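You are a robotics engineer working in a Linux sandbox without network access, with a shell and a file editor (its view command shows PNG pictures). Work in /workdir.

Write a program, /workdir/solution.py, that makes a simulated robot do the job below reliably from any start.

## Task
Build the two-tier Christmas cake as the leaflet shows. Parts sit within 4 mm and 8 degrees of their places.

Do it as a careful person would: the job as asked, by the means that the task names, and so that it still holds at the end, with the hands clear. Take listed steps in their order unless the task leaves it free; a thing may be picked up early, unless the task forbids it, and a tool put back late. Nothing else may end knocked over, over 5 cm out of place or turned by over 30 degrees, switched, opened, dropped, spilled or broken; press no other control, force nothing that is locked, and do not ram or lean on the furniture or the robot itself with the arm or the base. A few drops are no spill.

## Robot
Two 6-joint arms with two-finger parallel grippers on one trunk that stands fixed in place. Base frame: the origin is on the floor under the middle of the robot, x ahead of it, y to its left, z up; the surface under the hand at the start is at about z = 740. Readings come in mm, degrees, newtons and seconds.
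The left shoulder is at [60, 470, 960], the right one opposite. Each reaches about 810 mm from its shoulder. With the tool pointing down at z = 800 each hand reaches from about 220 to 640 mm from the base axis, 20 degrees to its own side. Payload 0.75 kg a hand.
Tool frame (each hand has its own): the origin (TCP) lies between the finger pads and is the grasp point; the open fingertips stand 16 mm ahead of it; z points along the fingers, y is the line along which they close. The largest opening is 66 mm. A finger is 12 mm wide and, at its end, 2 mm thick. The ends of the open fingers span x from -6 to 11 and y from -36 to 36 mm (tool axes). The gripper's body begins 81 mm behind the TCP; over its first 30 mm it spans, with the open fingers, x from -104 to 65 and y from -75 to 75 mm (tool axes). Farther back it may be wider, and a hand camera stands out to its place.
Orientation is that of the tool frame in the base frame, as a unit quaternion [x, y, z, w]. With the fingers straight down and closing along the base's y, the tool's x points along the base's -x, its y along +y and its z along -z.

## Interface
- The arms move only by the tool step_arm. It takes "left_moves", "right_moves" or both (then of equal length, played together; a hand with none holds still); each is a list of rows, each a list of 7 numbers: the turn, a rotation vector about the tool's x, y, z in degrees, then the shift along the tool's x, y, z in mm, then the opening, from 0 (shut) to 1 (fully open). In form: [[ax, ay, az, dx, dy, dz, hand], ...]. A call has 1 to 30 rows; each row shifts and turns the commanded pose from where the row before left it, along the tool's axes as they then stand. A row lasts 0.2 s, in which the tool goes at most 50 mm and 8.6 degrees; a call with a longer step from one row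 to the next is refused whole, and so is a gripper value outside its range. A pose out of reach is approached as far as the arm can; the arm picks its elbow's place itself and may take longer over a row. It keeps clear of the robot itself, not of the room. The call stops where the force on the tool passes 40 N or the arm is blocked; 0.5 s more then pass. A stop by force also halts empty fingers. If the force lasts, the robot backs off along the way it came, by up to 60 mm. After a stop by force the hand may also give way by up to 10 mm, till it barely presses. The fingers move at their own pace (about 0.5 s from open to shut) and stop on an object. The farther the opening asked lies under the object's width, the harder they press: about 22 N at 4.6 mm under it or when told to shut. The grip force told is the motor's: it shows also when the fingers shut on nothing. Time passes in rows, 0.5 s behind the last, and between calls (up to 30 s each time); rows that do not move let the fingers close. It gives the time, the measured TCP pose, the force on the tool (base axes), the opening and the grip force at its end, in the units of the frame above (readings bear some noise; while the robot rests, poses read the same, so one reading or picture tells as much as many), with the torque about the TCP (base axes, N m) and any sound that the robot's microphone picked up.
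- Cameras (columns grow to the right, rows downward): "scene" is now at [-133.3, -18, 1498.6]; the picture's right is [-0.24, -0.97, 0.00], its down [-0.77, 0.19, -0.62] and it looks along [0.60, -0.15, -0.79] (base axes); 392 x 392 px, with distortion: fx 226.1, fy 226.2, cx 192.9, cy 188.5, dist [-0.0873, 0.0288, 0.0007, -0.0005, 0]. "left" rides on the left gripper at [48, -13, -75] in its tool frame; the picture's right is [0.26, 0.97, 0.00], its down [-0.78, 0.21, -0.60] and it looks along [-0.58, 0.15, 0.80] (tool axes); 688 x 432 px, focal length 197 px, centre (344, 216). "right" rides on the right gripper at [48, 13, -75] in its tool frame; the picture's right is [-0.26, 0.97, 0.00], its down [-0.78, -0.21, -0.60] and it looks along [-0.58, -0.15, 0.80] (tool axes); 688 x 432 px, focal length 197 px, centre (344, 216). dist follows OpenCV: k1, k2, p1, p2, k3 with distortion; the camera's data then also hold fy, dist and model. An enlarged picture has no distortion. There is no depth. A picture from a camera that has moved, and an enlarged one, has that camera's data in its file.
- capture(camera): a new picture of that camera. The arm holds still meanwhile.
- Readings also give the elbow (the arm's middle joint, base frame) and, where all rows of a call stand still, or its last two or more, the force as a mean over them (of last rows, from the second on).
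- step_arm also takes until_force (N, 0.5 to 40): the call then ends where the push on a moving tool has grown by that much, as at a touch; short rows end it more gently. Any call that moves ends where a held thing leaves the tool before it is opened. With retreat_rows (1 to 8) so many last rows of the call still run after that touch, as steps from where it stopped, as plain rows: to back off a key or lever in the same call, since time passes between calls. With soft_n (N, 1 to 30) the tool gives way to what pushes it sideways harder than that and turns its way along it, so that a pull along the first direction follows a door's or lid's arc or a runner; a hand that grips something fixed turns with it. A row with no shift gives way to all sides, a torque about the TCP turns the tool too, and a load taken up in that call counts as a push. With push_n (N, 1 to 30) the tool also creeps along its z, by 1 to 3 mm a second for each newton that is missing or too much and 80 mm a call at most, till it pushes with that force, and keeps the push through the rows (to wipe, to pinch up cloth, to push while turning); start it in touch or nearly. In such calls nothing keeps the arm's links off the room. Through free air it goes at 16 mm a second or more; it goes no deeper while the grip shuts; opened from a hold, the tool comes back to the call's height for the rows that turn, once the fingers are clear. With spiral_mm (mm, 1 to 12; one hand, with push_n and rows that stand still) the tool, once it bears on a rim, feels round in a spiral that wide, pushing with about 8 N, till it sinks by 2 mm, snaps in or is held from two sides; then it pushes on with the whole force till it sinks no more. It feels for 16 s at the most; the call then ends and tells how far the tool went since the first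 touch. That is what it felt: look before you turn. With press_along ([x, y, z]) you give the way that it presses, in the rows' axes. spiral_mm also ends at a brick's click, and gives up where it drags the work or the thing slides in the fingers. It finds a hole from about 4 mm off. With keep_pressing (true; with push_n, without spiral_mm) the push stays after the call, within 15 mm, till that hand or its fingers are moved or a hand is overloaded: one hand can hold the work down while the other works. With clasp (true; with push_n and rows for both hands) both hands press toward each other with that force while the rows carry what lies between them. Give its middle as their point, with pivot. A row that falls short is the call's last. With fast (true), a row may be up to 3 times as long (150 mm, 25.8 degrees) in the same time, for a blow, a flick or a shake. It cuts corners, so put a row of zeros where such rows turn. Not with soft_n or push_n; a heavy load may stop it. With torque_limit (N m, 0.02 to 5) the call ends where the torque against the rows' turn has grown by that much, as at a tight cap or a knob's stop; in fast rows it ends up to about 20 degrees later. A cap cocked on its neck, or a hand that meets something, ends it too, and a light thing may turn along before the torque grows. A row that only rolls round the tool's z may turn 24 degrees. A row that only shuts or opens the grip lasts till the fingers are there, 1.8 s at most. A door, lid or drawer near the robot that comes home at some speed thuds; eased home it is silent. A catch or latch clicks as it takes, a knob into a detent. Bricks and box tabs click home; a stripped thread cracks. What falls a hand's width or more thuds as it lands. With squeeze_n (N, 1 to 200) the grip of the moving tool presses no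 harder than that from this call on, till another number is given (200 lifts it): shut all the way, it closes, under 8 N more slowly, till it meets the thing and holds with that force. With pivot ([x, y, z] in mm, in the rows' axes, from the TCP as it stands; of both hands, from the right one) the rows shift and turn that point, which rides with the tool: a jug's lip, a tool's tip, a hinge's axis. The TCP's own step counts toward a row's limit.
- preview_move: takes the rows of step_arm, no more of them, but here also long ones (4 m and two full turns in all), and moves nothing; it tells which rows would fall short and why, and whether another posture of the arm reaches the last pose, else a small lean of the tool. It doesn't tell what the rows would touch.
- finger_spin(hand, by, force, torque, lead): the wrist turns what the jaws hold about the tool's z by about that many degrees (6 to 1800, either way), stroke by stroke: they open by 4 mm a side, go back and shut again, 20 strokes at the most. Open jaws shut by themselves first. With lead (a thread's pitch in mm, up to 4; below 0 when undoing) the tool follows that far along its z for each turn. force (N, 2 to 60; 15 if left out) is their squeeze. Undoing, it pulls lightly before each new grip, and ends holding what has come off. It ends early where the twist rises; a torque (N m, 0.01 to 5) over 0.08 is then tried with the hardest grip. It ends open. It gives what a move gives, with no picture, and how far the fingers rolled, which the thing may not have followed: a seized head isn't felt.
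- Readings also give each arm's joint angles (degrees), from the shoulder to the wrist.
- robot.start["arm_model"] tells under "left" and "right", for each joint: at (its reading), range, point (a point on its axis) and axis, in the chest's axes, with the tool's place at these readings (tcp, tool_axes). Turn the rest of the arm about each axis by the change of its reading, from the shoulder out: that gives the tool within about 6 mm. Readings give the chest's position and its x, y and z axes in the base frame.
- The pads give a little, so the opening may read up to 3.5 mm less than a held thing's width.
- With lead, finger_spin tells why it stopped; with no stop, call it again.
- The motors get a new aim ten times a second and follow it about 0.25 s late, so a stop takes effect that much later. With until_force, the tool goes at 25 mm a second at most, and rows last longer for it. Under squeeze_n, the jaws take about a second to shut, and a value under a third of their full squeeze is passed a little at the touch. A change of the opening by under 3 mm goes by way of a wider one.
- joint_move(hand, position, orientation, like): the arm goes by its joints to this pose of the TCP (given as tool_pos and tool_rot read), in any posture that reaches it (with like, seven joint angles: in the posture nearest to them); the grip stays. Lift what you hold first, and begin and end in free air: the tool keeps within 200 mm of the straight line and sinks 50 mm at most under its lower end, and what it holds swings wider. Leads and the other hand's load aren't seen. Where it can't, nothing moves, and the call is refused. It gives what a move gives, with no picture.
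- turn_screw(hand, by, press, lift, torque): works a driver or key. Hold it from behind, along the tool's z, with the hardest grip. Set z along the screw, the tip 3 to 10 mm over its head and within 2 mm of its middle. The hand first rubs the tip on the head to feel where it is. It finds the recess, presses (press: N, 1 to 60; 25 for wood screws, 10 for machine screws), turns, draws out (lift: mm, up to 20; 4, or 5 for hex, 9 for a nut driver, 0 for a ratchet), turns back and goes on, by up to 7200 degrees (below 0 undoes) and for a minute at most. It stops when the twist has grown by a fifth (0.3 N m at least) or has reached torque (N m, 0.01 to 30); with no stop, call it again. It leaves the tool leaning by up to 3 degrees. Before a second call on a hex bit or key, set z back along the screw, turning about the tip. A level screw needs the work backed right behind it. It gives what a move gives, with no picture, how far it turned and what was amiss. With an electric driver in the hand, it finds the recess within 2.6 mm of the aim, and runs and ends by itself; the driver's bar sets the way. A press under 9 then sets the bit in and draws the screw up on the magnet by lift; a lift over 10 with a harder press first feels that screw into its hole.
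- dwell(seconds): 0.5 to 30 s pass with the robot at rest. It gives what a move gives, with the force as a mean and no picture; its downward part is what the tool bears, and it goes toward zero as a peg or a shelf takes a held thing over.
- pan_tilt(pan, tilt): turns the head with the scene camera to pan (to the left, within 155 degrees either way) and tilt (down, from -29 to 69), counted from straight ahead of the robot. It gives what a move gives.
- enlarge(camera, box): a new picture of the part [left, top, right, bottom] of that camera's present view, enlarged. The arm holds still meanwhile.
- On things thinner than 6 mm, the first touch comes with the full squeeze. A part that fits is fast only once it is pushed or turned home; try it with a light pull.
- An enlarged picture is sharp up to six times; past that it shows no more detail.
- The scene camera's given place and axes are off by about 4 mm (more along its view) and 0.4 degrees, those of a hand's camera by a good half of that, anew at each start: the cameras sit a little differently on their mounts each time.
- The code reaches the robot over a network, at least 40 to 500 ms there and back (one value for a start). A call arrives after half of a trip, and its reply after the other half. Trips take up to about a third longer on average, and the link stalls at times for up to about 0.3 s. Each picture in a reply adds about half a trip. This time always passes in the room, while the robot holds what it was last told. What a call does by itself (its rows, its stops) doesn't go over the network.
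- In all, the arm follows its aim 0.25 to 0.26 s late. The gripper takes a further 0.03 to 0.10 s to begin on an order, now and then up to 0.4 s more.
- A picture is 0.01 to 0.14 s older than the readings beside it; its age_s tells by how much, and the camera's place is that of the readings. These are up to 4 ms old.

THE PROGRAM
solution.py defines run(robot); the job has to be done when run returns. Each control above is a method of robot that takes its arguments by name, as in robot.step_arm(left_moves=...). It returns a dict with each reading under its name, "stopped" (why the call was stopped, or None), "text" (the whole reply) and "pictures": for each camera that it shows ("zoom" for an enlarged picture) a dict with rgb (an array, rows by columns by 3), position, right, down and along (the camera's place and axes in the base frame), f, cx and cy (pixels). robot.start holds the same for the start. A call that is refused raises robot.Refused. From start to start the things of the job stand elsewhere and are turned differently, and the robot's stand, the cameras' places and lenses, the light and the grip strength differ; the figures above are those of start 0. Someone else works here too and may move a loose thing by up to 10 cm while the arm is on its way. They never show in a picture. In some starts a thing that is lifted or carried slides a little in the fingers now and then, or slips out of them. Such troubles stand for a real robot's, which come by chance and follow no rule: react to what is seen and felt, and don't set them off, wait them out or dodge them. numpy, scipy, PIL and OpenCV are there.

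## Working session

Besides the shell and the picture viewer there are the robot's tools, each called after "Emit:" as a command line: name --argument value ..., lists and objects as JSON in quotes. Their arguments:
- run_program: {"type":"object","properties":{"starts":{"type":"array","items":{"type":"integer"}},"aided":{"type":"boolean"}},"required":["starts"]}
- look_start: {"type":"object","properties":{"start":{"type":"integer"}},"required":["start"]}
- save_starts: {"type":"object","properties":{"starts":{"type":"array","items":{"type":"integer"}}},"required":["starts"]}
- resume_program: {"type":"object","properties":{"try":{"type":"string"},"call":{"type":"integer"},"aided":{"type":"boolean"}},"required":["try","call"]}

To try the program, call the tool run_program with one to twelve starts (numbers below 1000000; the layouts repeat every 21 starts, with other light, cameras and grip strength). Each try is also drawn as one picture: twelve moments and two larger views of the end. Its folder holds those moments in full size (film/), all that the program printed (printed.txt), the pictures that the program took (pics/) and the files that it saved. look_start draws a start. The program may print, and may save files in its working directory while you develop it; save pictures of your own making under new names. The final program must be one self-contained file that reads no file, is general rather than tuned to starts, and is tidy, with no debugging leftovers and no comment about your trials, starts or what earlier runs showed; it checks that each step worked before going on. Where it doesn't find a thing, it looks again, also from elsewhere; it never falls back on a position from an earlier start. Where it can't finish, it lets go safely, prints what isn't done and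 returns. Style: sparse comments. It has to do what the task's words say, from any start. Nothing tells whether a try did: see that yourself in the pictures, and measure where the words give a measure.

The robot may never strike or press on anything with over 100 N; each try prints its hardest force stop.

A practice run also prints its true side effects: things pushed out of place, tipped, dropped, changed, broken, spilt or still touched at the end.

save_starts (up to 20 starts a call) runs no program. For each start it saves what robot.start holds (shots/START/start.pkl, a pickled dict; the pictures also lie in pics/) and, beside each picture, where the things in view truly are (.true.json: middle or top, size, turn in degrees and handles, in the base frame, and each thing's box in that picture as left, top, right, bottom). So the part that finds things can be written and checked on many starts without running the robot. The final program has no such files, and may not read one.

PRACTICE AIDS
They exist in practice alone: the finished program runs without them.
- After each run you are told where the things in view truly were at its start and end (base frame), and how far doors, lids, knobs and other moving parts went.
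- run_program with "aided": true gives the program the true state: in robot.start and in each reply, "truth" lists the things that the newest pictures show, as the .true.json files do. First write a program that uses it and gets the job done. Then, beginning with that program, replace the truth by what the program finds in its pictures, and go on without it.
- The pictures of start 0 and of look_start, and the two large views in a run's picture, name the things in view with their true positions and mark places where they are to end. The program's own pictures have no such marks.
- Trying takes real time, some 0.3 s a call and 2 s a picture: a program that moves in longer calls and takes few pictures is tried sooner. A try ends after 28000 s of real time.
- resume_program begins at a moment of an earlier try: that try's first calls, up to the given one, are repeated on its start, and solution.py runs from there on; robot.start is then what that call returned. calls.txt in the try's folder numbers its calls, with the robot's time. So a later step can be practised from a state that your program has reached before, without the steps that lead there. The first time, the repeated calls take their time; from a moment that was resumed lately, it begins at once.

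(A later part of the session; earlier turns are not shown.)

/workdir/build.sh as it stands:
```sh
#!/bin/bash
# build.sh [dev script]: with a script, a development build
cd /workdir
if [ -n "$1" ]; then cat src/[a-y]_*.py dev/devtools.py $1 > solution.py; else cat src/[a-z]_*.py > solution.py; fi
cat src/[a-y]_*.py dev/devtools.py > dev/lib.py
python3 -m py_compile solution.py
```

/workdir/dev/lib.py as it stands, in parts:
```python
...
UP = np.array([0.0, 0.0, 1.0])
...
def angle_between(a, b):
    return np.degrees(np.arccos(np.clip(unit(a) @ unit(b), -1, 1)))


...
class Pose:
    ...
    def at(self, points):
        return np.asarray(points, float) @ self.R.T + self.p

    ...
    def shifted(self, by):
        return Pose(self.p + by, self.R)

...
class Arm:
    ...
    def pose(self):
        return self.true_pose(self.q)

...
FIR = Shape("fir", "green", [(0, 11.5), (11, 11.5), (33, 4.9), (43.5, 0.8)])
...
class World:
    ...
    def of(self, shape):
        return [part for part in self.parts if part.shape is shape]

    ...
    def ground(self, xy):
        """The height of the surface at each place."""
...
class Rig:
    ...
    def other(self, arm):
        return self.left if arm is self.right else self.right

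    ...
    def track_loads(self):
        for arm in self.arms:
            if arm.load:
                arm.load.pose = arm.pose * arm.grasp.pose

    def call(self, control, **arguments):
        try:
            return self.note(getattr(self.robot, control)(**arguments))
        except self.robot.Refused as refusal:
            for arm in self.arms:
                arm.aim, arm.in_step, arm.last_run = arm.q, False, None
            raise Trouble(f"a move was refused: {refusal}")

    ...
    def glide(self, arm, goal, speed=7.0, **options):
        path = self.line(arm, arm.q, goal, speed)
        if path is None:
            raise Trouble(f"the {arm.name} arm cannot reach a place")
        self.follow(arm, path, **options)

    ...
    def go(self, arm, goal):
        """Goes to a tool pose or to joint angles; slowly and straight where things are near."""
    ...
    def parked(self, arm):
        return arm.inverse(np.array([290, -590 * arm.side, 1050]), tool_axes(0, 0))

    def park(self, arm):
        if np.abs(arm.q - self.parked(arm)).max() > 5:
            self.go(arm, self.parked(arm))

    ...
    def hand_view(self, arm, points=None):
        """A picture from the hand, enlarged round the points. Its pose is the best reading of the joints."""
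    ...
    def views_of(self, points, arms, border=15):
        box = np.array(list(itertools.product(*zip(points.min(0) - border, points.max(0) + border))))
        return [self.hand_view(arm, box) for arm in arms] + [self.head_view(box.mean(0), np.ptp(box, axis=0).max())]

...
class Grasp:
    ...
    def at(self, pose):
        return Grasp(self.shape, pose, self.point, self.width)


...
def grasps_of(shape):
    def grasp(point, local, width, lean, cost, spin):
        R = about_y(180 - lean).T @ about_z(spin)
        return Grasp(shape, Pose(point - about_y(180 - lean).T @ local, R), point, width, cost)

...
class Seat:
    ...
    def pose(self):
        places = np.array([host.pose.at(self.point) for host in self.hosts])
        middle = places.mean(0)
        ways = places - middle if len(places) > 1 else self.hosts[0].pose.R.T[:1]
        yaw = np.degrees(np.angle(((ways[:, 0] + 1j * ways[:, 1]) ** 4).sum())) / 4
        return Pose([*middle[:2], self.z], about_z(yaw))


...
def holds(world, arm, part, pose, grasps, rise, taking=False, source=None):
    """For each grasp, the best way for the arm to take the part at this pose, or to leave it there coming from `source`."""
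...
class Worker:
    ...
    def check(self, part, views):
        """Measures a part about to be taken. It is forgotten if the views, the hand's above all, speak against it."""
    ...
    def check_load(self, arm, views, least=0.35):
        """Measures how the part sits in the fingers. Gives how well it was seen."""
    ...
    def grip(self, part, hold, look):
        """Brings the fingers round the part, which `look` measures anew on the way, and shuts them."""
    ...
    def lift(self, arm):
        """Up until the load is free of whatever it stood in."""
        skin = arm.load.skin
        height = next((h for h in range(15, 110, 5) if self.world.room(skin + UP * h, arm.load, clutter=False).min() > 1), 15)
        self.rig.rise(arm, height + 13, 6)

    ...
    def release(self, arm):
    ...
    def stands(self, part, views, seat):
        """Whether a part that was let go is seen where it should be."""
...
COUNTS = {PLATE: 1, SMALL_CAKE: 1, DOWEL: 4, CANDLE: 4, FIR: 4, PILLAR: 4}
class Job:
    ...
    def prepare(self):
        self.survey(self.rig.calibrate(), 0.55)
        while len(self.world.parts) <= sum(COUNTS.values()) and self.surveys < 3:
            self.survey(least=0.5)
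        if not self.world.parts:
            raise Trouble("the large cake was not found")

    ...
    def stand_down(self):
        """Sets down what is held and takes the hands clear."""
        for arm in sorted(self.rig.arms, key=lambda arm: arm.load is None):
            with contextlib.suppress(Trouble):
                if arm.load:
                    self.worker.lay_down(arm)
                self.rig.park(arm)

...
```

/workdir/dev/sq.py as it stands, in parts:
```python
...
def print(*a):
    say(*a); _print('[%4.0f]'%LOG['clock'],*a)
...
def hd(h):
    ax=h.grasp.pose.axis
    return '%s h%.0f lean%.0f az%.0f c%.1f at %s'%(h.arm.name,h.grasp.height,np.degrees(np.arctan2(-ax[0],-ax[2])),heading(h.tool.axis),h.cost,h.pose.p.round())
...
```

Emit:
run_program --starts '[6,11]'

```text
start 6: the program crashed; ended at 0 s after 0 calls; force stops 0; side effects: none; picture: runs/021_start6/film.png
truly, at the start (base frame, mm): large iced cake middle [553.0, -226.0, 778.0], turned -95.0 degrees; cake dowel middle [600.0, 108.0, 807.0], turned -90.0 degrees; cake pillar middle [506.0, 205.0, 765.0], turned -132.0 degrees; sugar fir middle [317.0, 37.0, 762.0], turned -25.0 degrees; cake candle middle [388.0, 108.0, 776.0], turned -90.0 degrees; cake dowel middle [600.0, 56.0, 807.0], turned -90.0 degrees; cake pillar middle [622.0, 186.0, 765.0], turned -106.0 degrees; sugar fir middle [330.0, 167.0, 762.0], turned -143.0 degrees; cake candle middle [388.0, 56.0, 776.0], turned -90.0 degrees; cake dowel middle [600.0, 4.0, 807.0], turned -90.0 degrees; cake pillar middle [438.0, 0.0, 783.0], turned -89.0 degrees; sugar fir middle [416.0, 171.0, 762.0], turned -91.0 degrees; cake candle middle [390.0, 6.0, 776.0], turned -90.0 degrees; cake dowel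 middle [600.0, -48.0, 807.0], turned -90.0 degrees; cake pillar middle [472.0, 100.0, 783.0], turned -143.0 degrees; sugar fir middle [659.0, -50.0, 762.0], turned 18.0 degrees
truly, at the end (base frame, mm): large iced cake middle [553.0, -226.0, 778.0], turned -95.0 degrees; cake dowel middle [600.0, 108.0, 807.0], turned -90.0 degrees; cake pillar middle [506.0, 205.0, 765.0], turned -132.0 degrees; sugar fir middle [317.0, 37.0, 762.0], turned -25.0 degrees; cake candle middle [388.0, 108.0, 776.0], turned -90.0 degrees; cake dowel middle [600.0, 56.0, 807.0], turned -90.0 degrees; cake pillar middle [622.0, 186.0, 765.0], turned -106.0 degrees; sugar fir middle [330.0, 167.0, 762.0], turned -143.0 degrees; cake candle middle [388.0, 56.0, 776.0], turned -90.0 degrees; cake dowel middle [600.0, 4.0, 807.0], turned -90.0 degrees; cake pillar middle [438.0, 0.0, 783.0], turned -89.0 degrees; sugar fir middle [416.0, 171.0, 762.0], turned -91.0 degrees; cake candle middle [390.0, 6.0, 776.0], turned -90.0 degrees; cake dowel middle [600.0, -48.0, 807.0], turned -90.0 degrees; cake pillar middle [472.0, 100.0, 783.0], turned -143.0 degrees; sugar fir middle [659.0, -50.0, 762.0], turned 18.0 degrees
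Traceback (most recent call last):
  File "solution.py", line 1987, in run
    job=Job(Counted(robot)); w=job.world; rig=job.rig; k=job.worker
            ^^^^^^^
NameError: name 'Counted' is not defined

start 11: the program crashed; ended at 0 s after 0 calls; force stops 0; side effects: none; picture: runs/021_start11/film.png
truly, at the start (base frame, mm): large iced cake middle [509.0, -175.0, 778.0], turned -87.0 degrees; cake dowel middle [550.0, 158.0, 807.0], turned -90.0 degrees; cake pillar middle [410.0, 235.0, 765.0], turned 8.0 degrees; sugar fir middle [460.0, 245.0, 762.0], turned 141.0 degrees; cake candle middle [338.0, 158.0, 776.0], turned -90.0 degrees; cake dowel middle [550.0, 106.0, 807.0], turned -90.0 degrees; cake pillar middle [613.0, 218.0, 765.0], turned 114.0 degrees; sugar fir middle [250.0, 170.0, 748.0], turned 125.0 degrees; cake candle middle [338.0, 106.0, 776.0], turned -90.0 degrees; cake dowel middle [550.0, 54.0, 807.0], turned -90.0 degrees; cake pillar middle [448.0, 60.0, 783.0], turned -177.0 degrees; sugar fir middle [279.0, -14.0, 762.0], turned -135.0 degrees; cake candle middle [340.0, 56.0, 776.0], turned -90.0 degrees; cake dowel middle [550.0, 2.0, 807.0], turned -90.0 degrees; cake pillar middle [612.0, 68.0, 765.0], turned 129.0 degrees; sugar fir middle [468.0, 137.0, 780.0], turned 54.0 degrees
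truly, at the end (base frame, mm): large iced cake middle [509.0, -175.0, 778.0], turned -87.0 degrees; cake dowel middle [550.0, 158.0, 807.0], turned -90.0 degrees; cake pillar middle [410.0, 235.0, 765.0], turned 8.0 degrees; sugar fir middle [460.0, 245.0, 762.0], turned 141.0 degrees; cake candle middle [338.0, 158.0, 776.0], turned -90.0 degrees; cake dowel middle [550.0, 106.0, 807.0], turned -90.0 degrees; cake pillar middle [613.0, 218.0, 765.0], turned 114.0 degrees; sugar fir middle [250.0, 170.0, 748.0], turned 125.0 degrees; cake candle middle [338.0, 106.0, 776.0], turned -90.0 degrees; cake dowel middle [550.0, 54.0, 807.0], turned -90.0 degrees; cake pillar middle [448.0, 60.0, 783.0], turned -177.0 degrees; sugar fir middle [279.0, -14.0, 762.0], turned -135.0 degrees; cake candle middle [340.0, 56.0, 776.0], turned -90.0 degrees; cake dowel middle [550.0, 2.0, 807.0], turned -90.0 degrees; cake pillar middle [612.0, 68.0, 765.0], turned 129.0 degrees; sugar fir middle [468.0, 137.0, 780.0], turned 54.0 degrees
Traceback (most recent call last):
  File "solution.py", line 1987, in run
    job=Job(Counted(robot)); w=job.world; rig=job.rig; k=job.worker
            ^^^^^^^
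NameError: name 'Counted' is not defined
```

```bash
cd /workdir; sed -i 's/job=Job(Counted(robot)); w=job.world; rig=job.rig; k=job.worker/job=Job(robot); w=job.world; rig=job.rig; k=job.worker/' dev/sq.py; ./build.sh dev/sq.py; python3 -m pyflakes solution.py 2>/dev/null | head
```

```text
(no output)
```

Emit:
run_program --starts '[6,11]'

```text
start 6: the program crashed; ended at 271 s after 152 calls; force stops 0; side effects: none; picture: runs/022_start6/film.png
truly, at the start (base frame, mm): large iced cake middle [553.0, -226.0, 778.0], turned -95.0 degrees; cake dowel middle [600.0, 108.0, 807.0], turned -90.0 degrees; cake pillar middle [506.0, 205.0, 765.0], turned -132.0 degrees; sugar fir middle [317.0, 37.0, 762.0], turned -25.0 degrees; cake candle middle [388.0, 108.0, 776.0], turned -90.0 degrees; cake dowel middle [600.0, 56.0, 807.0], turned -90.0 degrees; cake pillar middle [622.0, 186.0, 765.0], turned -106.0 degrees; sugar fir middle [330.0, 167.0, 762.0], turned -143.0 degrees; cake candle middle [388.0, 56.0, 776.0], turned -90.0 degrees; cake dowel middle [600.0, 4.0, 807.0], turned -90.0 degrees; cake pillar middle [438.0, 0.0, 783.0], turned -89.0 degrees; sugar fir middle [416.0, 171.0, 762.0], turned -91.0 degrees; cake candle middle [390.0, 6.0, 776.0], turned -90.0 degrees; cake dowel middle [600.0, -48.0, 807.0], turned -90.0 degrees; cake pillar middle [472.0, 100.0, 783.0], turned -143.0 degrees; sugar fir middle [659.0, -50.0, 762.0], turned 18.0 degrees
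truly, at the end (base frame, mm): large iced cake middle [553.0, -226.0, 778.0], turned -95.0 degrees; cake dowel middle [600.0, 108.0, 807.0], turned -90.0 degrees; cake pillar middle [506.0, 205.0, 765.0], turned -132.0 degrees; sugar fir middle [314.0, 33.0, 762.0], turned -20.0 degrees; cake candle middle [388.0, 108.0, 776.0], turned -90.0 degrees; cake dowel middle [600.0, 56.0, 807.0], turned -90.0 degrees; cake pillar middle [622.0, 186.0, 765.0], turned -106.0 degrees; sugar fir middle [331.0, 168.0, 762.0], turned -132.0 degrees; cake candle middle [388.0, 56.0, 776.0], turned -90.0 degrees; cake dowel middle [600.0, 4.0, 807.0], turned -90.0 degrees; cake pillar middle [438.0, 0.0, 783.0], turned -89.0 degrees; sugar fir middle [420.0, 147.0, 762.0], turned -66.0 degrees; cake candle middle [390.0, 6.0, 776.0], turned -90.0 degrees; cake dowel middle [600.0, -48.0, 807.0], turned -90.0 degrees; cake pillar middle [472.0, 100.0, 783.0], turned -143.0 degrees; sugar fir middle [659.0, -50.0, 762.0], turned 18.0 degrees
[  68] calibrated on 15 pictures, misfit 0.17 px
[ 106] parts {'tier plate': 1, 'small cake': 1, 'dowel': 4, 'candle': 4, 'fir': 4, 'pillar': 4}
[ 141] T the left arm stopped: stopped in row 6 (left hand): the held thing left the tool; the commanded pose is now the measured one
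[ 158] T the left arm stopped: stopped in row 4 (left hand): the held thing left the tool; the commanded pose is now the measured one
[ 215] SQ 2 left h28 lean30 az-110 c0.0 at [318.  40. 740.] widths [17.8, 17.8, 17.8, 17.8, 17.8, 17.8, 17.8, 17.8] F [2.1, 2.1] height now 27.9 q 0.90 tilt 1.1
[ 259] T the right arm stopped: stopped in row 4 (right hand): the held thing left the tool; the commanded pose is now the measured one
[ 271] T the left arm cannot reach a place
Traceback (most recent call last):
  File "solution.py", line 1994, in run
    c,_,p,h=min(opts,key=lambda o:o[:2]); arm=h.arm
            ~~~^^^^^^^^^^^^^^^^^^^^^^^^^
ValueError: min() iterable argument is empty

start 11: the program ran to its end; ended at 292 s after 207 calls; force stops 0; side effects: none; picture: runs/022_start11/film.png
truly, at the start (base frame, mm): large iced cake middle [509.0, -175.0, 778.0], turned -87.0 degrees; cake dowel middle [550.0, 158.0, 807.0], turned -90.0 degrees; cake pillar middle [410.0, 235.0, 765.0], turned 8.0 degrees; sugar fir middle [460.0, 245.0, 762.0], turned 141.0 degrees; cake candle middle [338.0, 158.0, 776.0], turned -90.0 degrees; cake dowel middle [550.0, 106.0, 807.0], turned -90.0 degrees; cake pillar middle [613.0, 218.0, 765.0], turned 114.0 degrees; sugar fir middle [250.0, 170.0, 748.0], turned 125.0 degrees; cake candle middle [338.0, 106.0, 776.0], turned -90.0 degrees; cake dowel middle [550.0, 54.0, 807.0], turned -90.0 degrees; cake pillar middle [448.0, 60.0, 783.0], turned -177.0 degrees; sugar fir middle [279.0, -14.0, 762.0], turned -135.0 degrees; cake candle middle [340.0, 56.0, 776.0], turned -90.0 degrees; cake dowel middle [550.0, 2.0, 807.0], turned -90.0 degrees; cake pillar middle [612.0, 68.0, 765.0], turned 129.0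 degrees; sugar fir middle [468.0, 137.0, 780.0], turned 54.0 degrees
truly, at the end (base frame, mm): large iced cake middle [509.0, -175.0, 778.0], turned -87.0 degrees; cake dowel middle [550.0, 158.0, 807.0], turned -90.0 degrees; cake pillar middle [410.0, 235.0, 765.0], turned 8.0 degrees; sugar fir middle [445.0, 205.0, 748.0], turned 122.0 degrees; cake candle middle [338.0, 158.0, 776.0], turned -90.0 degrees; cake dowel middle [550.0, 106.0, 807.0], turned -90.0 degrees; cake pillar middle [613.0, 218.0, 765.0], turned 114.0 degrees; sugar fir middle [250.0, 170.0, 748.0], turned 125.0 degrees; cake candle middle [338.0, 106.0, 776.0], turned -90.0 degrees; cake dowel middle [550.0, 54.0, 807.0], turned -90.0 degrees; cake pillar middle [448.0, 60.0, 783.0], turned -177.0 degrees; sugar fir middle [285.0, -68.0, 748.0], turned 177.0 degrees; cake candle middle [340.0, 56.0, 776.0], turned -90.0 degrees; cake dowel middle [550.0, 2.0, 807.0], turned -90.0 degrees; cake pillar middle [612.0, 68.0, 765.0], turned 129.0 degrees; sugar fir middle [470.0, 130.0, 780.0], turned 54.0 degrees
[  54] calibrated on 16 pictures, misfit 0.18 px
[  84] parts {'tier plate': 1, 'small cake': 1, 'dowel': 4, 'candle': 4, 'fir': 4, 'pillar': 4}
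[ 110] T a fir is not where it was
[ 123] T the left arm stopped: stopped in row 5 (left hand): the held thing left the tool; the commanded pose is now the measured one
[ 169] SQ 2 left h28 lean30 az-70 c0.0 at [471. 133. 758.] widths [16.2, 16.2, 16.2, 16.2, 16.2, 16.2, 16.2, 16.2] F [3.2, 2.8] height now 28.3 q 0.89 tilt 1.1
[ 218] SQ 8 left h28 lean30 az-90 c0.0 at [464. 241. 740.] widths [17.6, 17.6, 17.6, 17.6, 17.3, 17.3, 17.3, 17.3] F [5.4, 5.7] height now 27.1 q 0.90 tilt 1.8
[ 270] SQ 4 left h21 lean30 az-129 c0.0 at [471. 233. 741.] widths [19.5, 19.5, 19.5, 19.5, 19.5, 19.1, 19.1, 19.1] F [3.1, 3.4] height now 23.3 q 0.83 tilt 1.8
[ 285] T the left arm stopped: stopped in row 6 (left hand): the held thing left the tool; the commanded pose is now the measured one
```

```bash
cd /workdir; for s in 6 11; do echo == $s; grep -E "set_grip|fit .* fir|STOPPED|SQ|T " runs/022_start$s/log.txt | cut -c1-150 | sed 's/  */ /g' | head -75; done
```

```text
== 6
[ 119] set_grip left 24 -> 23.9
[ 126] fit 1 fir [331.9 169.2 740.3] d [ 0.5 -0.4 0.1] rot [0. 0. 0.] tilt 0.1 met [0.78 0.71]
[ 131] fit 2 fir [331.6 169.4 740.3] d [-0.3 0.2 0. ] rot [0. 0. 0.] tilt 0.1 met [0.74 0.66]
[ 134] fit 3 fir [331.4 169.5 740.3] d [-0.2 0.1 0. ] rot [0. 0. 0.] tilt 0.1 met [0.74 0.64]
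[ 139] set_grip left 0 -> 15.7
[ 141] STOPPED stopped in row 6 (left hand): the held thing left the tool; the commanded pose is now the measured one
[ 141] T the left arm stopped: stopped in row 6 (left hand): the held thing left the tool; the commanded pose is now the measured one
[ 144] set_grip left 24 -> 23.8
[ 148] fit 4 fir [417.7 173.1 740.2] d [-0. -0.2 0. ] rot [ 0. -0. -0.] tilt 0.2 met [0.83 0.85]
[ 153] fit 5 fir [417.7 173.2 740.2] d [-0.1 0.1 0. ] rot [ 0. -0. -0.] tilt 0.2 met [0.79 0.9 ]
[ 156] set_grip left 0 -> 13.1
[ 158] STOPPED stopped in row 4 (left hand): the held thing left the tool; the commanded pose is now the measured one
[ 158] T the left arm stopped: stopped in row 4 (left hand): the held thing left the tool; the commanded pose is now the measured one
[ 160] set_grip left 24 -> 23.9
[ 165] fit 6 fir [318.5 39. 740.3] d [ 0.1 -0.7 0. ] rot [0. 0. 0.] tilt 0.2 met [0.74 0.73]
[ 172] fit 7 fir [318.5 39. 740.3] d [0.1 0. 0. ] rot [0. 0. 0.] tilt 0.2 met [0.73 0.76]
[ 175] fit 8 fir [318.3 39. 740.3] d [-0.2 -0. 0. ] rot [0. 0. 0.] tilt 0.2 met [0.71 0.69]
[ 180] set_grip left 0 -> 17.8
[ 215] fit 9 fir (held) [319.4 36.7 760.4] d [0.4 1.6 0.1] rot [0.3 0.2 0. ] tilt 1.1 met [0.88 0.92]
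[ 215] SQ 2 left h28 lean30 az-110 c0.0 at [318. 40. 740.] widths [17.8, 17.8, 17.8, 17.8, 17.8, 17.8, 17.8, 17.8] F [2.1, 2.1] height now 27.9 q 0.9
[ 221] set_grip left 22 -> 21.5
[ 223] fit 10 fir [319.5 37.4 742.3] d [-1.2 -0.4 1.7] rot [-1.2 0.2 0. ] tilt 0.2 met [0.79 0.74]
[ 233] set_grip right 24 -> 23.8
[ 242] fit 11 fir [319.9 37.3 742.3] d [ 0.4 -0.1 -0. ] rot [ 0. 0. -0.] tilt 0.2 met [0.69 0.86]
[ 249] fit 12 fir [320.1 37. 742.3] d [ 0.3 -0.3 -0. ] rot [ 0. -0. -0.] tilt 0.2 met [0.64 0.69]
[ 253] fit 13 fir [319.9 36.7 742.2] d [-0.3 -0.3 -0. ] rot [ 0. -0. -0.] tilt 0.2 met [0.64 0.7 ]
[ 258] set_grip right 0 -> 13.6
[ 259] STOPPED stopped in row 4 (right hand): the held thing left the tool; the commanded pose is now the measured one
[ 259] T the right arm stopped: stopped in row 4 (right hand): the held thing left the tool; the commanded pose is now the measured one
[ 271] set_grip left 28 -> 28.8
[ 271] T the left arm cannot reach a place
== 11
[ 94] set_grip left 24 -> 24.4
[ 100] fit 1 fir [264.7 173. 740. ] d [2.4 1.1 0. ] rot [ 0. -0. -0.] tilt 0.0 met [0.4 0.49]
[ 105] fit 2 fir [265.5 173.4 740. ] d [0.8 0.5 0. ] rot [-0. -0. -0.] tilt 0.0 met [0.32 0.5 ]
[ 107] set_grip left 24 -> 24.4
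[ 110] T a fir is not where it was
[ 110] set_grip left 24 -> 24.4
[ 114] fit 3 fir [281.3 -16.4 740.3] d [0.3 0.4 0. ] rot [0. 0. 0.] tilt 0.1 met [0.85 0.81]
[ 117] fit 4 fir [281.2 -16.9 740.3] d [-0. -0.5 0. ] rot [0. 0. 0.] tilt 0.1 met [0.83 0.68]
[ 118] fit 5 fir [281.3 -16.9 740.3] d [ 0.1 -0. 0. ] rot [0. 0. 0.] tilt 0.1 met [0.82 0.68]
[ 120] fit 6 fir [281.4 -16.9 740.3] d [ 0. -0. -0.] rot [0. 0. 0.] tilt 0.1 met [0.82 0.76]
[ 121] set_grip left 0 -> 13.7
[ 123] STOPPED stopped in row 5 (left hand): the held thing left the tool; the commanded pose is now the measured one
[ 123] T the left arm stopped: stopped in row 5 (left hand): the held thing left the tool; the commanded pose is now the measured one
[ 125] set_grip left 24 -> 23.8
[ 130] fit 7 fir [471.1 133.5 758.5] d [0.2 0.3 0. ] rot [-0. 0. 0.] tilt 0.1 met [0.97 1. ]
[ 133] fit 8 fir [470.8 133.6 758.4] d [-0.2 0. -0. ] rot [-0. -0. 0.] tilt 0.1 met [0.95 0.94]
[ 134] fit 9 fir [470.9 133.6 758.4] d [ 0. -0. -0.] rot [-0. -0. -0.] tilt 0.1 met [0.94 0.89]
[ 138] set_grip left 0 -> 16.2
[ 169] fit 10 fir (held) [473.7 127. 784.3] d [ 0.2 -1. -0.3] rot [-0.1 0.1 0. ] tilt 1.1 met [0.85 0.92]
[ 169] SQ 2 left h28 lean30 az-70 c0.0 at [471. 133. 758.] widths [16.2, 16.2, 16.2, 16.2, 16.2, 16.2, 16.2, 16.2] F [3.2, 2.8] height now 28.3 q 0.89
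[ 174] set_grip left 21 -> 20.3
[ 176] fit 11 fir [473.3 126.9 758.2] d [-0.3 0.1 0.3] rot [-0.8 0.4 0. ] tilt 0.5 met [0.99 0.94]
[ 177] set_grip left 24 -> 24.4
[ 181] fit 12 fir [463.8 241.3 740.2] d [0.2 0.1 0.1] rot [ 0. -0. -0.] tilt 0.1 met [0.86 0.75]
[ 183] fit 13 fir [463.4 241.4 740.3] d [-0.4 0.1 0. ] rot [ 0. -0. -0.] tilt 0.1 met [0.84 0.78]
[ 187] set_grip left 0 -> 17.6
[ 218] fit 14 fir (held) [470.9 234.2 765.3] d [-0.4 0.2 0.9] rot [-0.1 0.3 0. ] tilt 1.8 met [0.91 0.89]
[ 218] SQ 8 left h28 lean30 az-90 c0.0 at [464. 241. 740.] widths [17.6, 17.6, 17.6, 17.6, 17.3, 17.3, 17.3, 17.3] F [5.4, 5.7] height now 27.1 q 0.90
[ 223] set_grip left 22 -> 22.4
[ 225] fit 15 fir [470.6 233.1 740.6] d [-0.6 -0.7 0.5] rot [-1.3 0.9 -0. ] tilt 0.3 met [0.9 0.82]
[ 226] set_grip left 28 -> 28.3
[ 230] fit 16 fir [470.3 233.1 740.6] d [-0.3 -0. -0. ] rot [0. 0. 0.] tilt 0.3 met [0.85 0.82]
[ 232] fit 17 fir [470.8 233.6 740.6] d [0.5 0.4 0. ] rot [-0. 0. 0.] tilt 0.3 met [0.79 0.75]
[ 234] fit 18 fir [470.8 233.5 740.6] d [ 0.1 -0. -0. ] rot [-0. 0. 0.] tilt 0.3 met [0.8 0.69]
[ 235] fit 19 fir [470.8 233.7 740.5] d [-0.1 0.1 -0. ] rot [0. 0. 0.] tilt 0.3 met [0.81 0.68]
[ 239] set_grip left 0 -> 19.5
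[ 270] fit 20 fir (held) [477.1 231.5 753.5] d [-0.9 -0.9 -2.4] rot [-1.4 1.1 0. ] tilt 1.8 met [0.92 0.75]
[ 270] SQ 4 left h21 lean30 az-129 c0.0 at [471. 233. 741.] widths [19.5, 19.5, 19.5, 19.5, 19.5, 19.1, 19.1, 19.1] F [3.1, 3.4] height now 23.3 q 0.8
[ 274] set_grip left 25 -> 25.3
[ 276] fit 21 fir [476.4 231.8 740.7] d [-0.7 -0.1 0.2] rot [-0.9 0.2 -0. ] tilt 1.4 met [0.92 0.95]
[ 277] set_grip left 28 -> 28.6
[ 279] fit 22 fir [476.5 231.8 740.7] d [0.1 0.1 0. ] rot [-0. 0. 0.] tilt 1.4 met [0.9 0.89]
[ 282] fit 23 fir [476.6 232.2 740.7] d [ 0.2 0.4 -0. ] rot [-0. 0. -0.] tilt 1.4 met [0.89 0.77]
[ 283] set_grip left 0 -> 19.0
[ 285] STOPPED stopped in row 6 (left hand): the held thing left the tool; the commanded pose is now the measured one
[ 285] T the left arm stopped: stopped in row 6 (left hand): the held thing left the tool; the commanded pose is now the measured one
```

```bash
cd /workdir; for f in runs/020_start*/log.txt; do echo $f; grep -E "take fir|STOPPED" -A0 $f | grep -v '^--' | cut -c1-100 | sed 's/  */ /g; s/stopped in row//' | head -14; done
```

```text
runs/020_start11/log.txt
[ 902] take fir tilt 0 right h28 lean10 az130 c0.0 at [282. -17. 740.]
[ 981] take fir tilt 0 right h21 lean40 az60 c2.4 at [472. 134. 758.]
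[1010] STOPPED  7 (right hand): the held thing left the tool; the commanded pose is no
[1043] take fir tilt 0 right h21 lean50 az70 c0.8 at [474. 135. 758.]
[1111] take fir tilt 0 left h21 lean50 az50 c0.1 at [464. 242. 740.]
[1137] STOPPED  3 (left hand): the held thing left the tool; the commanded pose is now
[1167] take fir tilt 0 left h21 lean60 az60 c0.3 at [515. 297. 740.]
[1224] take fir tilt 109 left h6 lean-100 az26 c0.0 at [272. 177. 755.]
[1270] take fir tilt 109 right h21 lean80 az-3 c2.3 at [461. 12. 775.]
[1826] take fir tilt 0 right h28 lean10 az53 c7.5 at [ 551. -136. 871.]
[1873] STOPPED  1 (right hand): the held thing left the tool; the commanded pose is no
[2060] take fir tilt 0 left h28 lean-80 az-67 c9.8 at [ 551. -136. 872.]
[2125] take fir tilt 1 right h28 lean80 az103 c2.6 at [ 555. -218. 871.]
runs/020_start12/log.txt
runs/020_start15/log.txt
[ 920] take fir tilt 0 left h28 lean70 az40 c0.3 at [509. 173. 758.]
[1005] take fir tilt 0 right h21 lean50 az130 c0.0 at [287. -42. 740.]
runs/020_start18/log.txt
runs/020_start2/log.txt
[1353] take fir tilt 0 left h28 lean70 az-130 c1.0 at [352. 246. 740.]
[1398] STOPPED  7 (left hand): the held thing left the tool; the commanded pose is now
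[1440] take fir tilt 0 left h28 lean70 az-90 c1.4 at [468. 251. 740.]
[1473] STOPPED  7 (left hand): the held thing left the tool; the commanded pose is now
[1513] take fir tilt 0 left h28 lean70 az-100 c1.5 at [415. 235. 740.]
[1542] STOPPED  7 (left hand): the held thing left the tool; the commanded pose is now
[1583] take fir tilt 0 right h28 lean20 az-60 c0.0 at [393. -96. 740.]
[1624] STOPPED  4 (right hand): the held thing left the tool; the commanded pose is no
[1664] take fir tilt 0 left h28 lean70 az-120 c1.1 at [352. 245. 740.]
[1745] STOPPED  13 (left hand): the held thing left the tool; the commanded pose is no
runs/020_start20/log.txt
runs/020_start21/log.txt
[ 916] take fir tilt 0 left h28 lean70 az-160 c1.0 at [264. 214. 740.]
[ 998] take fir tilt 0 left h13 lean0 az115 c0.6 at [594. 223. 740.]
[1052] take fir tilt 1 right h21 lean20 az69 c0.0 at [412. 58. 759.]
[1135] take fir tilt 0 left h28 lean40 az50 c0.0 at [553. 214. 740.]
[1219] take fir tilt 109 left h9 lean62 az-39 c2.7 at [523. 225. 755.]
[1283] take fir tilt 0 right h21 lean50 az80 c0.8 at [414. 160. 759.]
runs/020_start25/log.txt
runs/020_start3/log.txt
runs/020_start6/log.txt
[1239] take fir tilt 0 right h28 lean10 az40 c0.0 at [319. 39. 740.]
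[1278] STOPPED  5 (right hand): the held thing left the tool; the commanded pose is no
[1321] take fir tilt 0 left h13 lean0 az31 c0.1 at [331. 169. 740.]
[1380] take fir tilt 1 right h28 lean10 az-19 c0.0 at [313. -40. 743.]
[1414] STOPPED  5 (right hand): the held thing left the tool; the commanded pose is no
[1455] take fir tilt 0 right h28 lean-10 az-140 c0.0 at [315. -38. 740.]
[1480] STOPPED  5 (right hand): the held thing left the tool; the commanded pose is no
[1521] take fir tilt 0 right h28 lean-10 az10 c0.0 at [321. 41. 740.]
[1548] STOPPED  7 (right hand): the held thing left the tool; the commanded pose is no
[1592] take fir tilt 0 right h28 lean10 az80 c0.0 at [312. 56. 740.]
[1627] STOPPED  5 (right hand): the held thing left the tool; the commanded pose is no
[1670] take fir tilt 0 left h13 lean0 az89 c0.0 at [417. 173. 740.]
[1731] take fir tilt 0 right h28 lean10 az-40 c0.0 at [312. 7. 743.]
[1767] STOPPED  5 (right hand): the held thing left the tool; the commanded pose is no
runs/020_start8/log.txt
[ 876] take fir tilt 0 right h28 lean20 az100 c0.0 at [ 323. -128. 740.]
[ 958] take fir tilt 0 right h21 lean50 az70 c0.3 at [476. 112. 758.]
[1070] take fir tilt 0 left h21 lean20 az-0 c0.0 at [605. 171. 740.]
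[1122] take fir tilt 1 right h21 lean50 az130 c0.0 at [311. -63. 742.]
[1206] take fir tilt 0 left h21 lean30 az-30 c0.0 at [655. 178. 740.]
[1253] take fir tilt 0 right h21 lean20 az-10 c0.0 at [309. -3. 741.]
runs/020_start9/log.txt
[ 987] take fir tilt 0 left h28 lean70 az-120 c0.7 at [431. 58. 758.]
[1111] take fir tilt 0 right h21 lean-20 az150 c0.0 at [278. 25. 740.]
[1152] STOPPED  1 (right hand): the held thing left the tool; the commanded pose is no
[1191] take fir tilt 0 right h21 lean30 az120 c0.0 at [269. 101. 740.]
```

```bash
cd /workdir; cat dev/log.py > dev/sq.py; cat >> dev/sq.py <<'E'
def run(robot):
    job=Job(robot); w=job.world; rig=job.rig; k=job.worker
    job.prepare()
    print('parts',{s.name:len(w.of(s)) for s in COUNTS})
    for n,(sq,hh,lean) in enumerate(((2,28,10),(2,28,70),(2,21,50),(2,28,40),(2,21,20),(1,28,10),(3,28,70),(3,28,10),(3,21,40))):
        gs=[g for g in grasps_of(FIR) if abs(g.height-hh)<1 and abs(angle_between(-g.pose.axis,UP)-lean)<3]
        for g in gs: g.squeeze=sq
        opts=[(h.cost+2*(arm is rig.arms[n%2]),i,p,h) for i,p in enumerate(w.of(FIR)) if p.tilt<8 for arm in rig.arms for h in holds(w,arm,p,p.pose,gs,30,taking=True) if np.isfinite(h.cost)]
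        if not opts: continue
        c,_,p,h=min(opts,key=lambda o:o[:2]); arm=h.arm; W=[]
        try:
            rig.park(rig.other(arm))
            k.grip(p,h,lambda:k.check(p,rig.views_of(p.skin,[arm])))
            down=arm.pose; W=[arm.width]; arm.load,arm.grasp=p,h.grasp; rig.track_loads()
            cv2.imwrite('g%d.png'%n,rig.hand_view(arm,arm.pose.at(np.array(list(itertools.product((-30,30),(-30,30),(-10,40)))))).rgb[...,::-1])
            k.lift(arm); W.append(arm.width); F=[]
            k.check_load(arm,rig.views_of(p.skin,[arm])); h0=arm.grasp.height; a0=arm.grasp.pose.axis; up=arm.pose
            for i in range(2):
                rig.go(arm,rig.parked(arm)); W.append(arm.width)
                r=rig.call('dwell',seconds=10); W.append(arm.width); F.append(r[arm.name+'_grip_force'])
                rig.go(arm,up); W.append(arm.width)
            q=k.check_load(arm,rig.views_of(p.skin,[arm]))
            print('SQ',sq,hd(h)[:22],W,'F',F[0],'h %.1f>%.1f q %.2f turn %.1f'%(h0,arm.grasp.height,q,angle_between(a0,arm.grasp.pose.axis)))
            rig.glide(arm,down.shifted([0,0,w.ground(p.pose.p[None,:2])[0]-(down*arm.grasp.pose).p[2]-0.5]),4)
            k.release(arm)
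            k.stands(p,rig.views_of(p.skin,[arm]),None)
        except Trouble as t:
            print('T',sq,hd(h)[:22],W,str(t)[20:80]); arm.load=None
            if p in w.parts: w.parts.remove(p)
    job.stand_down()
E
./build.sh dev/sq.py
```

```text
(no output)
```

Emit:
run_program --starts '[6,2]'

```text
start 6: the program ran to its end; ended at 464 s after 207 calls; force stops 0; side effects: none; picture: runs/023_start6/film.png
truly, at the start (base frame, mm): large iced cake middle [553.0, -226.0, 778.0], turned -95.0 degrees; cake dowel middle [600.0, 108.0, 807.0], turned -90.0 degrees; cake pillar middle [506.0, 205.0, 765.0], turned -132.0 degrees; sugar fir middle [317.0, 37.0, 762.0], turned -25.0 degrees; cake candle middle [388.0, 108.0, 776.0], turned -90.0 degrees; cake dowel middle [600.0, 56.0, 807.0], turned -90.0 degrees; cake pillar middle [622.0, 186.0, 765.0], turned -106.0 degrees; sugar fir middle [330.0, 167.0, 762.0], turned -143.0 degrees; cake candle middle [388.0, 56.0, 776.0], turned -90.0 degrees; cake dowel middle [600.0, 4.0, 807.0], turned -90.0 degrees; cake pillar middle [438.0, 0.0, 783.0], turned -89.0 degrees; sugar fir middle [416.0, 171.0, 762.0], turned -91.0 degrees; cake candle middle [390.0, 6.0, 776.0], turned -90.0 degrees; cake dowel middle [600.0, -48.0, 807.0], turned -90.0 degrees; cake pillar middle [472.0, 100.0, 783.0], turned -143.0 degrees; sugar fir middle [659.0, -50.0, 762.0], turned 18.0 degrees
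truly, at the end (base frame, mm): large iced cake middle [553.0, -226.0, 778.0], turned -95.0 degrees; cake dowel middle [600.0, 108.0, 807.0], turned -90.0 degrees; cake pillar middle [506.0, 205.0, 765.0], turned -132.0 degrees; sugar fir middle [433.0, -254.0, 748.0], turned -143.0 degrees; cake candle middle [388.0, 108.0, 776.0], turned -90.0 degrees; cake dowel middle [600.0, 56.0, 807.0], turned -90.0 degrees; cake pillar middle [622.0, 186.0, 765.0], turned -106.0 degrees; sugar fir middle [404.0, 457.0, 748.0], turned -133.0 degrees; cake candle middle [388.0, 56.0, 776.0], turned -90.0 degrees; cake dowel middle [600.0, 4.0, 807.0], turned -90.0 degrees; cake pillar middle [438.0, 0.0, 783.0], turned -89.0 degrees; sugar fir middle [377.0, 355.0, 748.0], turned -116.0 degrees; cake dowel middle [600.0, -48.0, 807.0], turned -90.0 degrees; cake pillar middle [472.0, 100.0, 783.0], turned -143.0 degrees; sugar fir middle [659.0, -50.0, 762.0], turned 18.0 degrees; tier plate middle [366.0, -483.0, 770.0], turned 6.0 degrees
[  69] calibrated on 15 pictures, misfit 0.18 px
[ 107] parts {'tier plate': 1, 'small cake': 1, 'dowel': 4, 'candle': 4, 'fir': 4, 'pillar': 4}
[ 203] T 2 right h28 lean10 az90  [14.9, 14.9, 14.9, 14.9, 14.9, 14.9, 14.9] d: stopped in row 30 (right hand): the held thing left the t
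[ 259] T 2 left h28 lean70 az-130 [16.3, 16.3, 16.4, 16.4] : stopped in row 25 (left hand): the held thing left the too
[ 331] SQ 2 left h21 lean-50 az-11 [21.1, 21.1, 21.1, 21.1, 21.1, 21.1, 21.1, 21.1] F 3.8 h 19.8>19.3 q 0.77 turn 0.3
[ 419] SQ 2 left h28 lean-40 az-16 [17.0, 17.0, 17.0, 17.0, 16.9, 16.9, 16.9, 16.9] F 3.4 h 26.4>26.8 q 0.82 turn 0.8
[ 459] T 2 left h21 lean20 az-0 c [19.5, 19.5] : stopped in row 11 (left hand): the held thing left the too

start 2: the program ran to its end; ended at 970 s after 382 calls; force stops 0; side effects: none; picture: runs/023_start2/film.png
truly, at the start (base frame, mm): large iced cake middle [545.0, -164.0, 778.0], turned -84.0 degrees; cake dowel middle [600.0, 158.0, 807.0], turned -90.0 degrees; cake pillar middle [616.0, 234.0, 765.0], turned -55.0 degrees; sugar fir middle [421.0, 234.0, 762.0], turned -62.0 degrees; cake candle middle [388.0, 158.0, 776.0], turned -90.0 degrees; cake dowel middle [600.0, 106.0, 807.0], turned -90.0 degrees; cake pillar middle [521.0, 144.0, 783.0], turned -54.0 degrees; sugar fir middle [356.0, 244.0, 762.0], turned 147.0 degrees; cake candle middle [388.0, 106.0, 776.0], turned -90.0 degrees; cake dowel middle [600.0, 54.0, 807.0], turned -90.0 degrees; cake pillar middle [674.0, 198.0, 765.0], turned -26.0 degrees; sugar fir middle [473.0, 249.0, 762.0], turned 80.0 degrees; cake candle middle [390.0, 56.0, 776.0], turned -90.0 degrees; cake dowel middle [600.0, 2.0, 807.0], turned -90.0 degrees; cake pillar middle [440.0, 109.0, 783.0], turned -60.0 degrees; sugar fir middle [397.0, -98.0, 762.0], turned 100.0 degrees
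truly, at the end (base frame, mm): large iced cake middle [545.0, -164.0, 778.0], turned -84.0 degrees; cake dowel middle [600.0, 158.0, 807.0], turned -90.0 degrees; cake pillar middle [616.0, 234.0, 765.0], turned -55.0 degrees; sugar fir middle [421.0, 237.0, 762.0], turned -60.0 degrees; cake candle middle [388.0, 158.0, 776.0], turned -90.0 degrees; cake dowel middle [600.0, 106.0, 807.0], turned -90.0 degrees; cake pillar middle [521.0, 144.0, 783.0], turned -54.0 degrees; sugar fir middle [356.0, 245.0, 762.0], turned 147.0 degrees; cake candle middle [388.0, 106.0, 776.0], turned -90.0 degrees; cake dowel middle [600.0, 54.0, 807.0], turned -90.0 degrees; cake pillar middle [674.0, 198.0, 765.0], turned -26.0 degrees; sugar fir middle [472.0, 250.0, 762.0], turned 79.0 degrees; cake candle middle [390.0, 56.0, 776.0], turned -90.0 degrees; cake dowel middle [600.0, 2.0, 807.0], turned -90.0 degrees; cake pillar middle [440.0, 109.0, 783.0], turned -60.0 degrees; sugar fir middle [399.0, -94.0, 762.0], turned 95.0 degrees
[  69] calibrated on 16 pictures, misfit 0.17 px
[ 105] parts {'tier plate': 1, 'small cake': 1, 'dowel': 4, 'candle': 4, 'fir': 4, 'pillar': 4}
[ 197] SQ 2 right h28 lean10 az90  [15.8, 15.8, 15.8, 15.8, 15.8, 15.8, 15.8, 15.8] F 1.8 h 28.1>28.3 q 0.80 turn 0.3
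[ 289] SQ 2 left h28 lean70 az-130 [17.3, 17.2, 17.2, 17.2, 17.5, 17.5, 17.5, 17.5] F 1.0 h 27.2>27.2 q 0.80 turn 0.2
[ 399] SQ 2 right h21 lean-50 az-2 [21.6, 21.6, 21.6, 21.6, 21.6, 21.6, 21.6, 21.6] F 3.6 h 19.5>18.6 q 0.66 turn 0.4
[ 482] SQ 2 left h28 lean-40 az170 [16.5, 16.9, 16.9, 16.9, 16.9, 16.9, 16.8, 16.8] F 4.1 h 28.1>27.9 q 0.90 turn 0.5
[ 581] SQ 2 right h21 lean20 az-20 [18.5, 18.5, 18.5, 18.5, 18.5, 18.5, 18.4, 18.4] F 3.5 h 23.3>23.5 q 0.81 turn 0.6
[ 667] SQ 1 left h28 lean10 az-0 c [16.3, 16.3, 16.3, 16.3, 16.3, 16.3, 16.3, 16.3] F 3.5 h 27.2>26.6 q 0.91 turn 0.1
[ 762] SQ 3 left h28 lean70 az-100 [15.5, 15.5, 15.5, 15.5, 15.5, 15.5, 15.5, 15.5] F 4.9 h 29.0>29.1 q 0.89 turn 0.8
[ 848] SQ 3 left h28 lean-10 az-90 [15.6, 15.6, 15.6, 15.6, 15.6, 15.6, 15.6, 15.6] F 2.7 h 28.1>28.1 q 0.90 turn 0.2
[ 952] SQ 3 right h21 lean-40 az-2 [20.1, 20.1, 20.1, 20.1, 20.0, 20.0, 20.0, 20.0] F 4.6 h 20.5>20.1 q 0.98 turn 0.2
```

```bash
cd /workdir; ls runs/023_start6 | grep -v -E "^(fit|view)_" ; python3 -c "
import cv2,numpy as np
ims=[cv2.resize(cv2.imread(f'runs/023_start{s}/g{n}.png'),(516,324)) for s,n in ((6,0),(6,1),(6,2),(6,3),(6,4),(2,0))]
cv2.imwrite('pics/a.png',np.vstack([np.hstack(ims[:3]),np.hstack(ims[3:])]))"; grep -n -E "left the tool" -B2 runs/023_start6/calls.txt | cut -c1-200 | head -20; tail -5 runs/023_start6/calls.txt | cut -c1-200
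```

```text
calls.txt
film
film.png
g0.png
g1.png
g2.png
g3.png
g4.png
log.txt
pics
printed.txt
solution.py
world_1.pkl
203 455.1 s enlarge
204 455.6 s enlarge
205 458.7 s step_arm
206 459.8 s joint_move
207 464.3 s step_arm
```

View /workdir/pics/a.png

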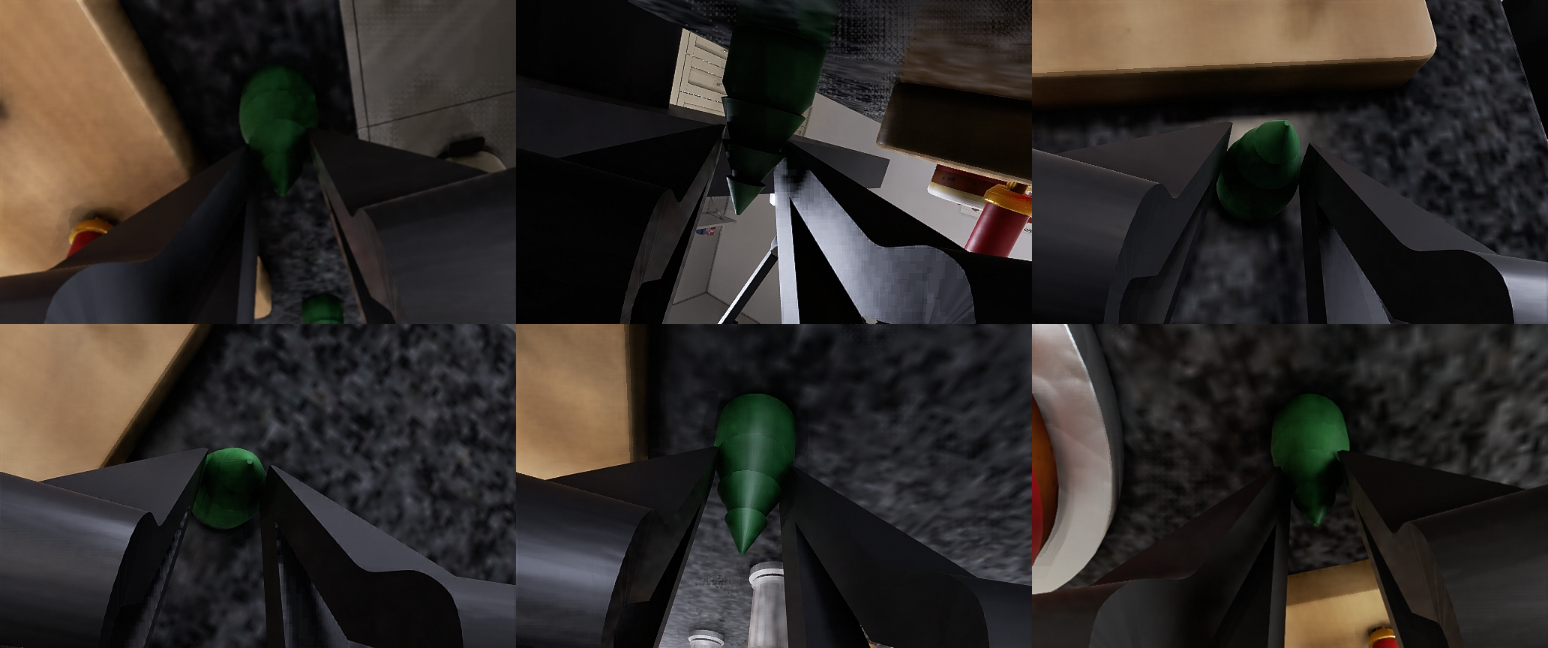

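```bash
cd /workdir; cat > dev/sl.py <<'E'
import re,sys,glob,numpy as np
for f in sorted(glob.glob(f'/workdir/runs/{sys.argv[1]}_start*/log.txt')):
    out=[];n=0;first=True
    for l in open(f):
        if '] take ' in l: first=True
        m=re.search(r'\[ *(\d+)\].*fit \d+ (.*) \(held\) \[.*?\] d \[(.*?)\] rot \[(.*?)\]',l)
        if m:
            d=np.array(m[3].split(),float); r=np.array(m[4].split(),float); n+=1
            if not first and (np.linalg.norm(d)>3.5 or np.linalg.norm(r)>5): out.append('%s:%s %.0fmm/%.0fdeg'%(m[1],m[2][:3],np.linalg.norm(d),np.linalg.norm(r)))
            first=False
    print(f.split('/')[-2],n,len(out),'; '.join(out[:9]))
E
python3 dev/sl.py 020; grep -h -A60 -E "take fir .*h(13|9|6) " runs/020_start*/log.txt | grep -E "take fir|set_grip .* 0 ->" | cut -c1-70 | head -24; cat runs/023_start6/printed.txt | tail -3 | cut -c1-100; sed -n 1,75p src/a_core.py | grep -n -E "FINGER|RAIL" ; grep -n -A12 "^FINGER" src/a_core.py
```

```text
020_start11 209 3 551:pil 3mm/6deg; 1865:fir 15mm/13deg; 2345:fir 6mm/1deg
020_start12 51 2 744:pil 8mm/9deg; 817:pil 4mm/3deg
020_start15 77 6 322:dow 7mm/4deg; 337:dow 5mm/2deg; 513:pil 4mm/1deg; 513:pil 4mm/9deg; 715:pil 5mm/1deg; 732:pil 6mm/4deg
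020_start18 21 1 161:dow 12mm/6deg
020_start2 83 2 561:pil 4mm/3deg; 1723:fir 13mm/5deg
020_start20 53 4 436:pil 16mm/13deg; 452:pil 4mm/0deg; 515:pil 4mm/0deg; 515:pil 4mm/1deg
020_start21 130 1 728:pil 4mm/0deg
020_start25 54 8 212:dow 7mm/1deg; 567:pil 5mm/9deg; 573:pil 14mm/11deg; 580:pil 10mm/16deg; 593:pil 14mm/11deg; 599:pil 14mm/12deg; 603:pil 11mm/4deg; 609:pil 11mm/4deg
020_start3 53 2 795:pil 4mm/0deg; 1122:pil 1mm/7deg
020_start6 94 2 416:dow 7mm/2deg; 917:pil 3mm/11deg
020_start8 123 3 606:pil 4mm/8deg; 1012:fir 9mm/33deg; 1047:fir 4mm/1deg
020_start9 85 6 495:pil 6mm/3deg; 570:pil 4mm/1deg; 570:pil 4mm/1deg; 801:pil 4mm/0deg; 801:pil 4mm/2deg; 1057:fir 7mm/1deg
[1224] take fir tilt 109 left h6 lean-100 az26 c0.0 at [272. 177. 755.
[1249]   set_grip left 0 -> 20.6
[1270] take fir tilt 109 right h21 lean80 az-3 c2.3 at [461.  12. 775.
[1302]   set_grip right 0 -> 19.2
[ 998] take fir tilt 0 left h13 lean0 az115 c0.6 at [594. 223. 740.]
[1028]   set_grip left 0 -> 20.6
[1052] take fir tilt 1 right h21 lean20 az69 c0.0 at [412.  58. 759.]
[1080]   set_grip right 0 -> 19.0
[1219] take fir tilt 109 left h9 lean62 az-39 c2.7 at [523. 225. 755.]
[1254]   set_grip left 0 -> 21.0
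[1283] take fir tilt 0 right h21 lean50 az80 c0.8 at [414. 160. 759.]
[1313]   set_grip right 0 -> 19.7
[1321] take fir tilt 0 left h13 lean0 az31 c0.1 at [331. 169. 740.]
[1344]   set_grip left 0 -> 22.0
[1380] take fir tilt 1 right h28 lean10 az-19 c0.0 at [313. -40. 743.]
[1412]   set_grip right 0 -> 11.3
[1417]   set_grip right 0 -> 0.1
[1455] take fir tilt 0 right h28 lean-10 az-140 c0.0 at [315. -38. 740
[1478]   set_grip right 0 -> 12.7
[1482]   set_grip right 0 -> 0.1
[1521] take fir tilt 0 right h28 lean-10 az10 c0.0 at [321.  41. 740.]
[1546]   set_grip right 0 -> 13.0
[1551]   set_grip right 0 -> 0.0
[1670] take fir tilt 0 left h13 lean0 az89 c0.0 at [417. 173. 740.]
[ 331] SQ 2 left h21 lean-50 az-11 [21.1, 21.1, 21.1, 21.1, 21.1, 21.1, 21.1, 21.1] F 3.8 h 19.8>19.
[ 419] SQ 2 left h28 lean-40 az-16 [17.0, 17.0, 17.0, 17.0, 16.9, 16.9, 16.9, 16.9] F 3.4 h 26.4>26.
[ 459] T 2 left h21 lean20 az-0 c [19.5, 19.5] : stopped in row 11 (left hand): the held thing left 
199:FINGER = hull_points([(15.5, -1, 9, 0, 2), (0, -7, 13.5, 1.5, 9), (-20, -15, 19.5, 3.5, 17), (-42, -23.5, 26.5, 5.5, 26.5),
200-                      (-55, -27, 28, 6.5, 27), (-78, -20, 20, 7, 27)], lambda z: 7 - z / 6)
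201-RAIL = hull_points([(-72, -11, 11, -75, 75), (-81, -21, 21, -75, 75), (-98, -31, 31, -75, 75), (-105, -31, 25, -75, 75)], lambda z: 19)
202-CAMERA = hull_points([(-69, 42, 58, 2, 24), (-80, 36, 62, 2, 24), (-90, 42, 58, 2, 24)], lambda z: 14)
203-CAMERA_BOX = hull_points([(-95.5, -103, -99, -21, 21), (-114, -111, -60, -21, 21), (-135, -78, -35, -21, 21)], lambda z: 18)
204-WRIST = hull_points([(-105, -40, 25, -28, 28), (-170, -36, 26, -30, 30), (-235, -36, 36, -38, 38)], lambda z: 26)
205-
206-
207-class Arm:
208-    def __init__(self, name, start):
209-        self.name, self.side = name, 1 if name == "right" else -1
210-        self.shoulder = np.array(start["arm_model"][name]["point"][1]) + np.round(start["chest position"])
211-        across = unit([-0.2563 * self.side, 0.9666, 0])
```

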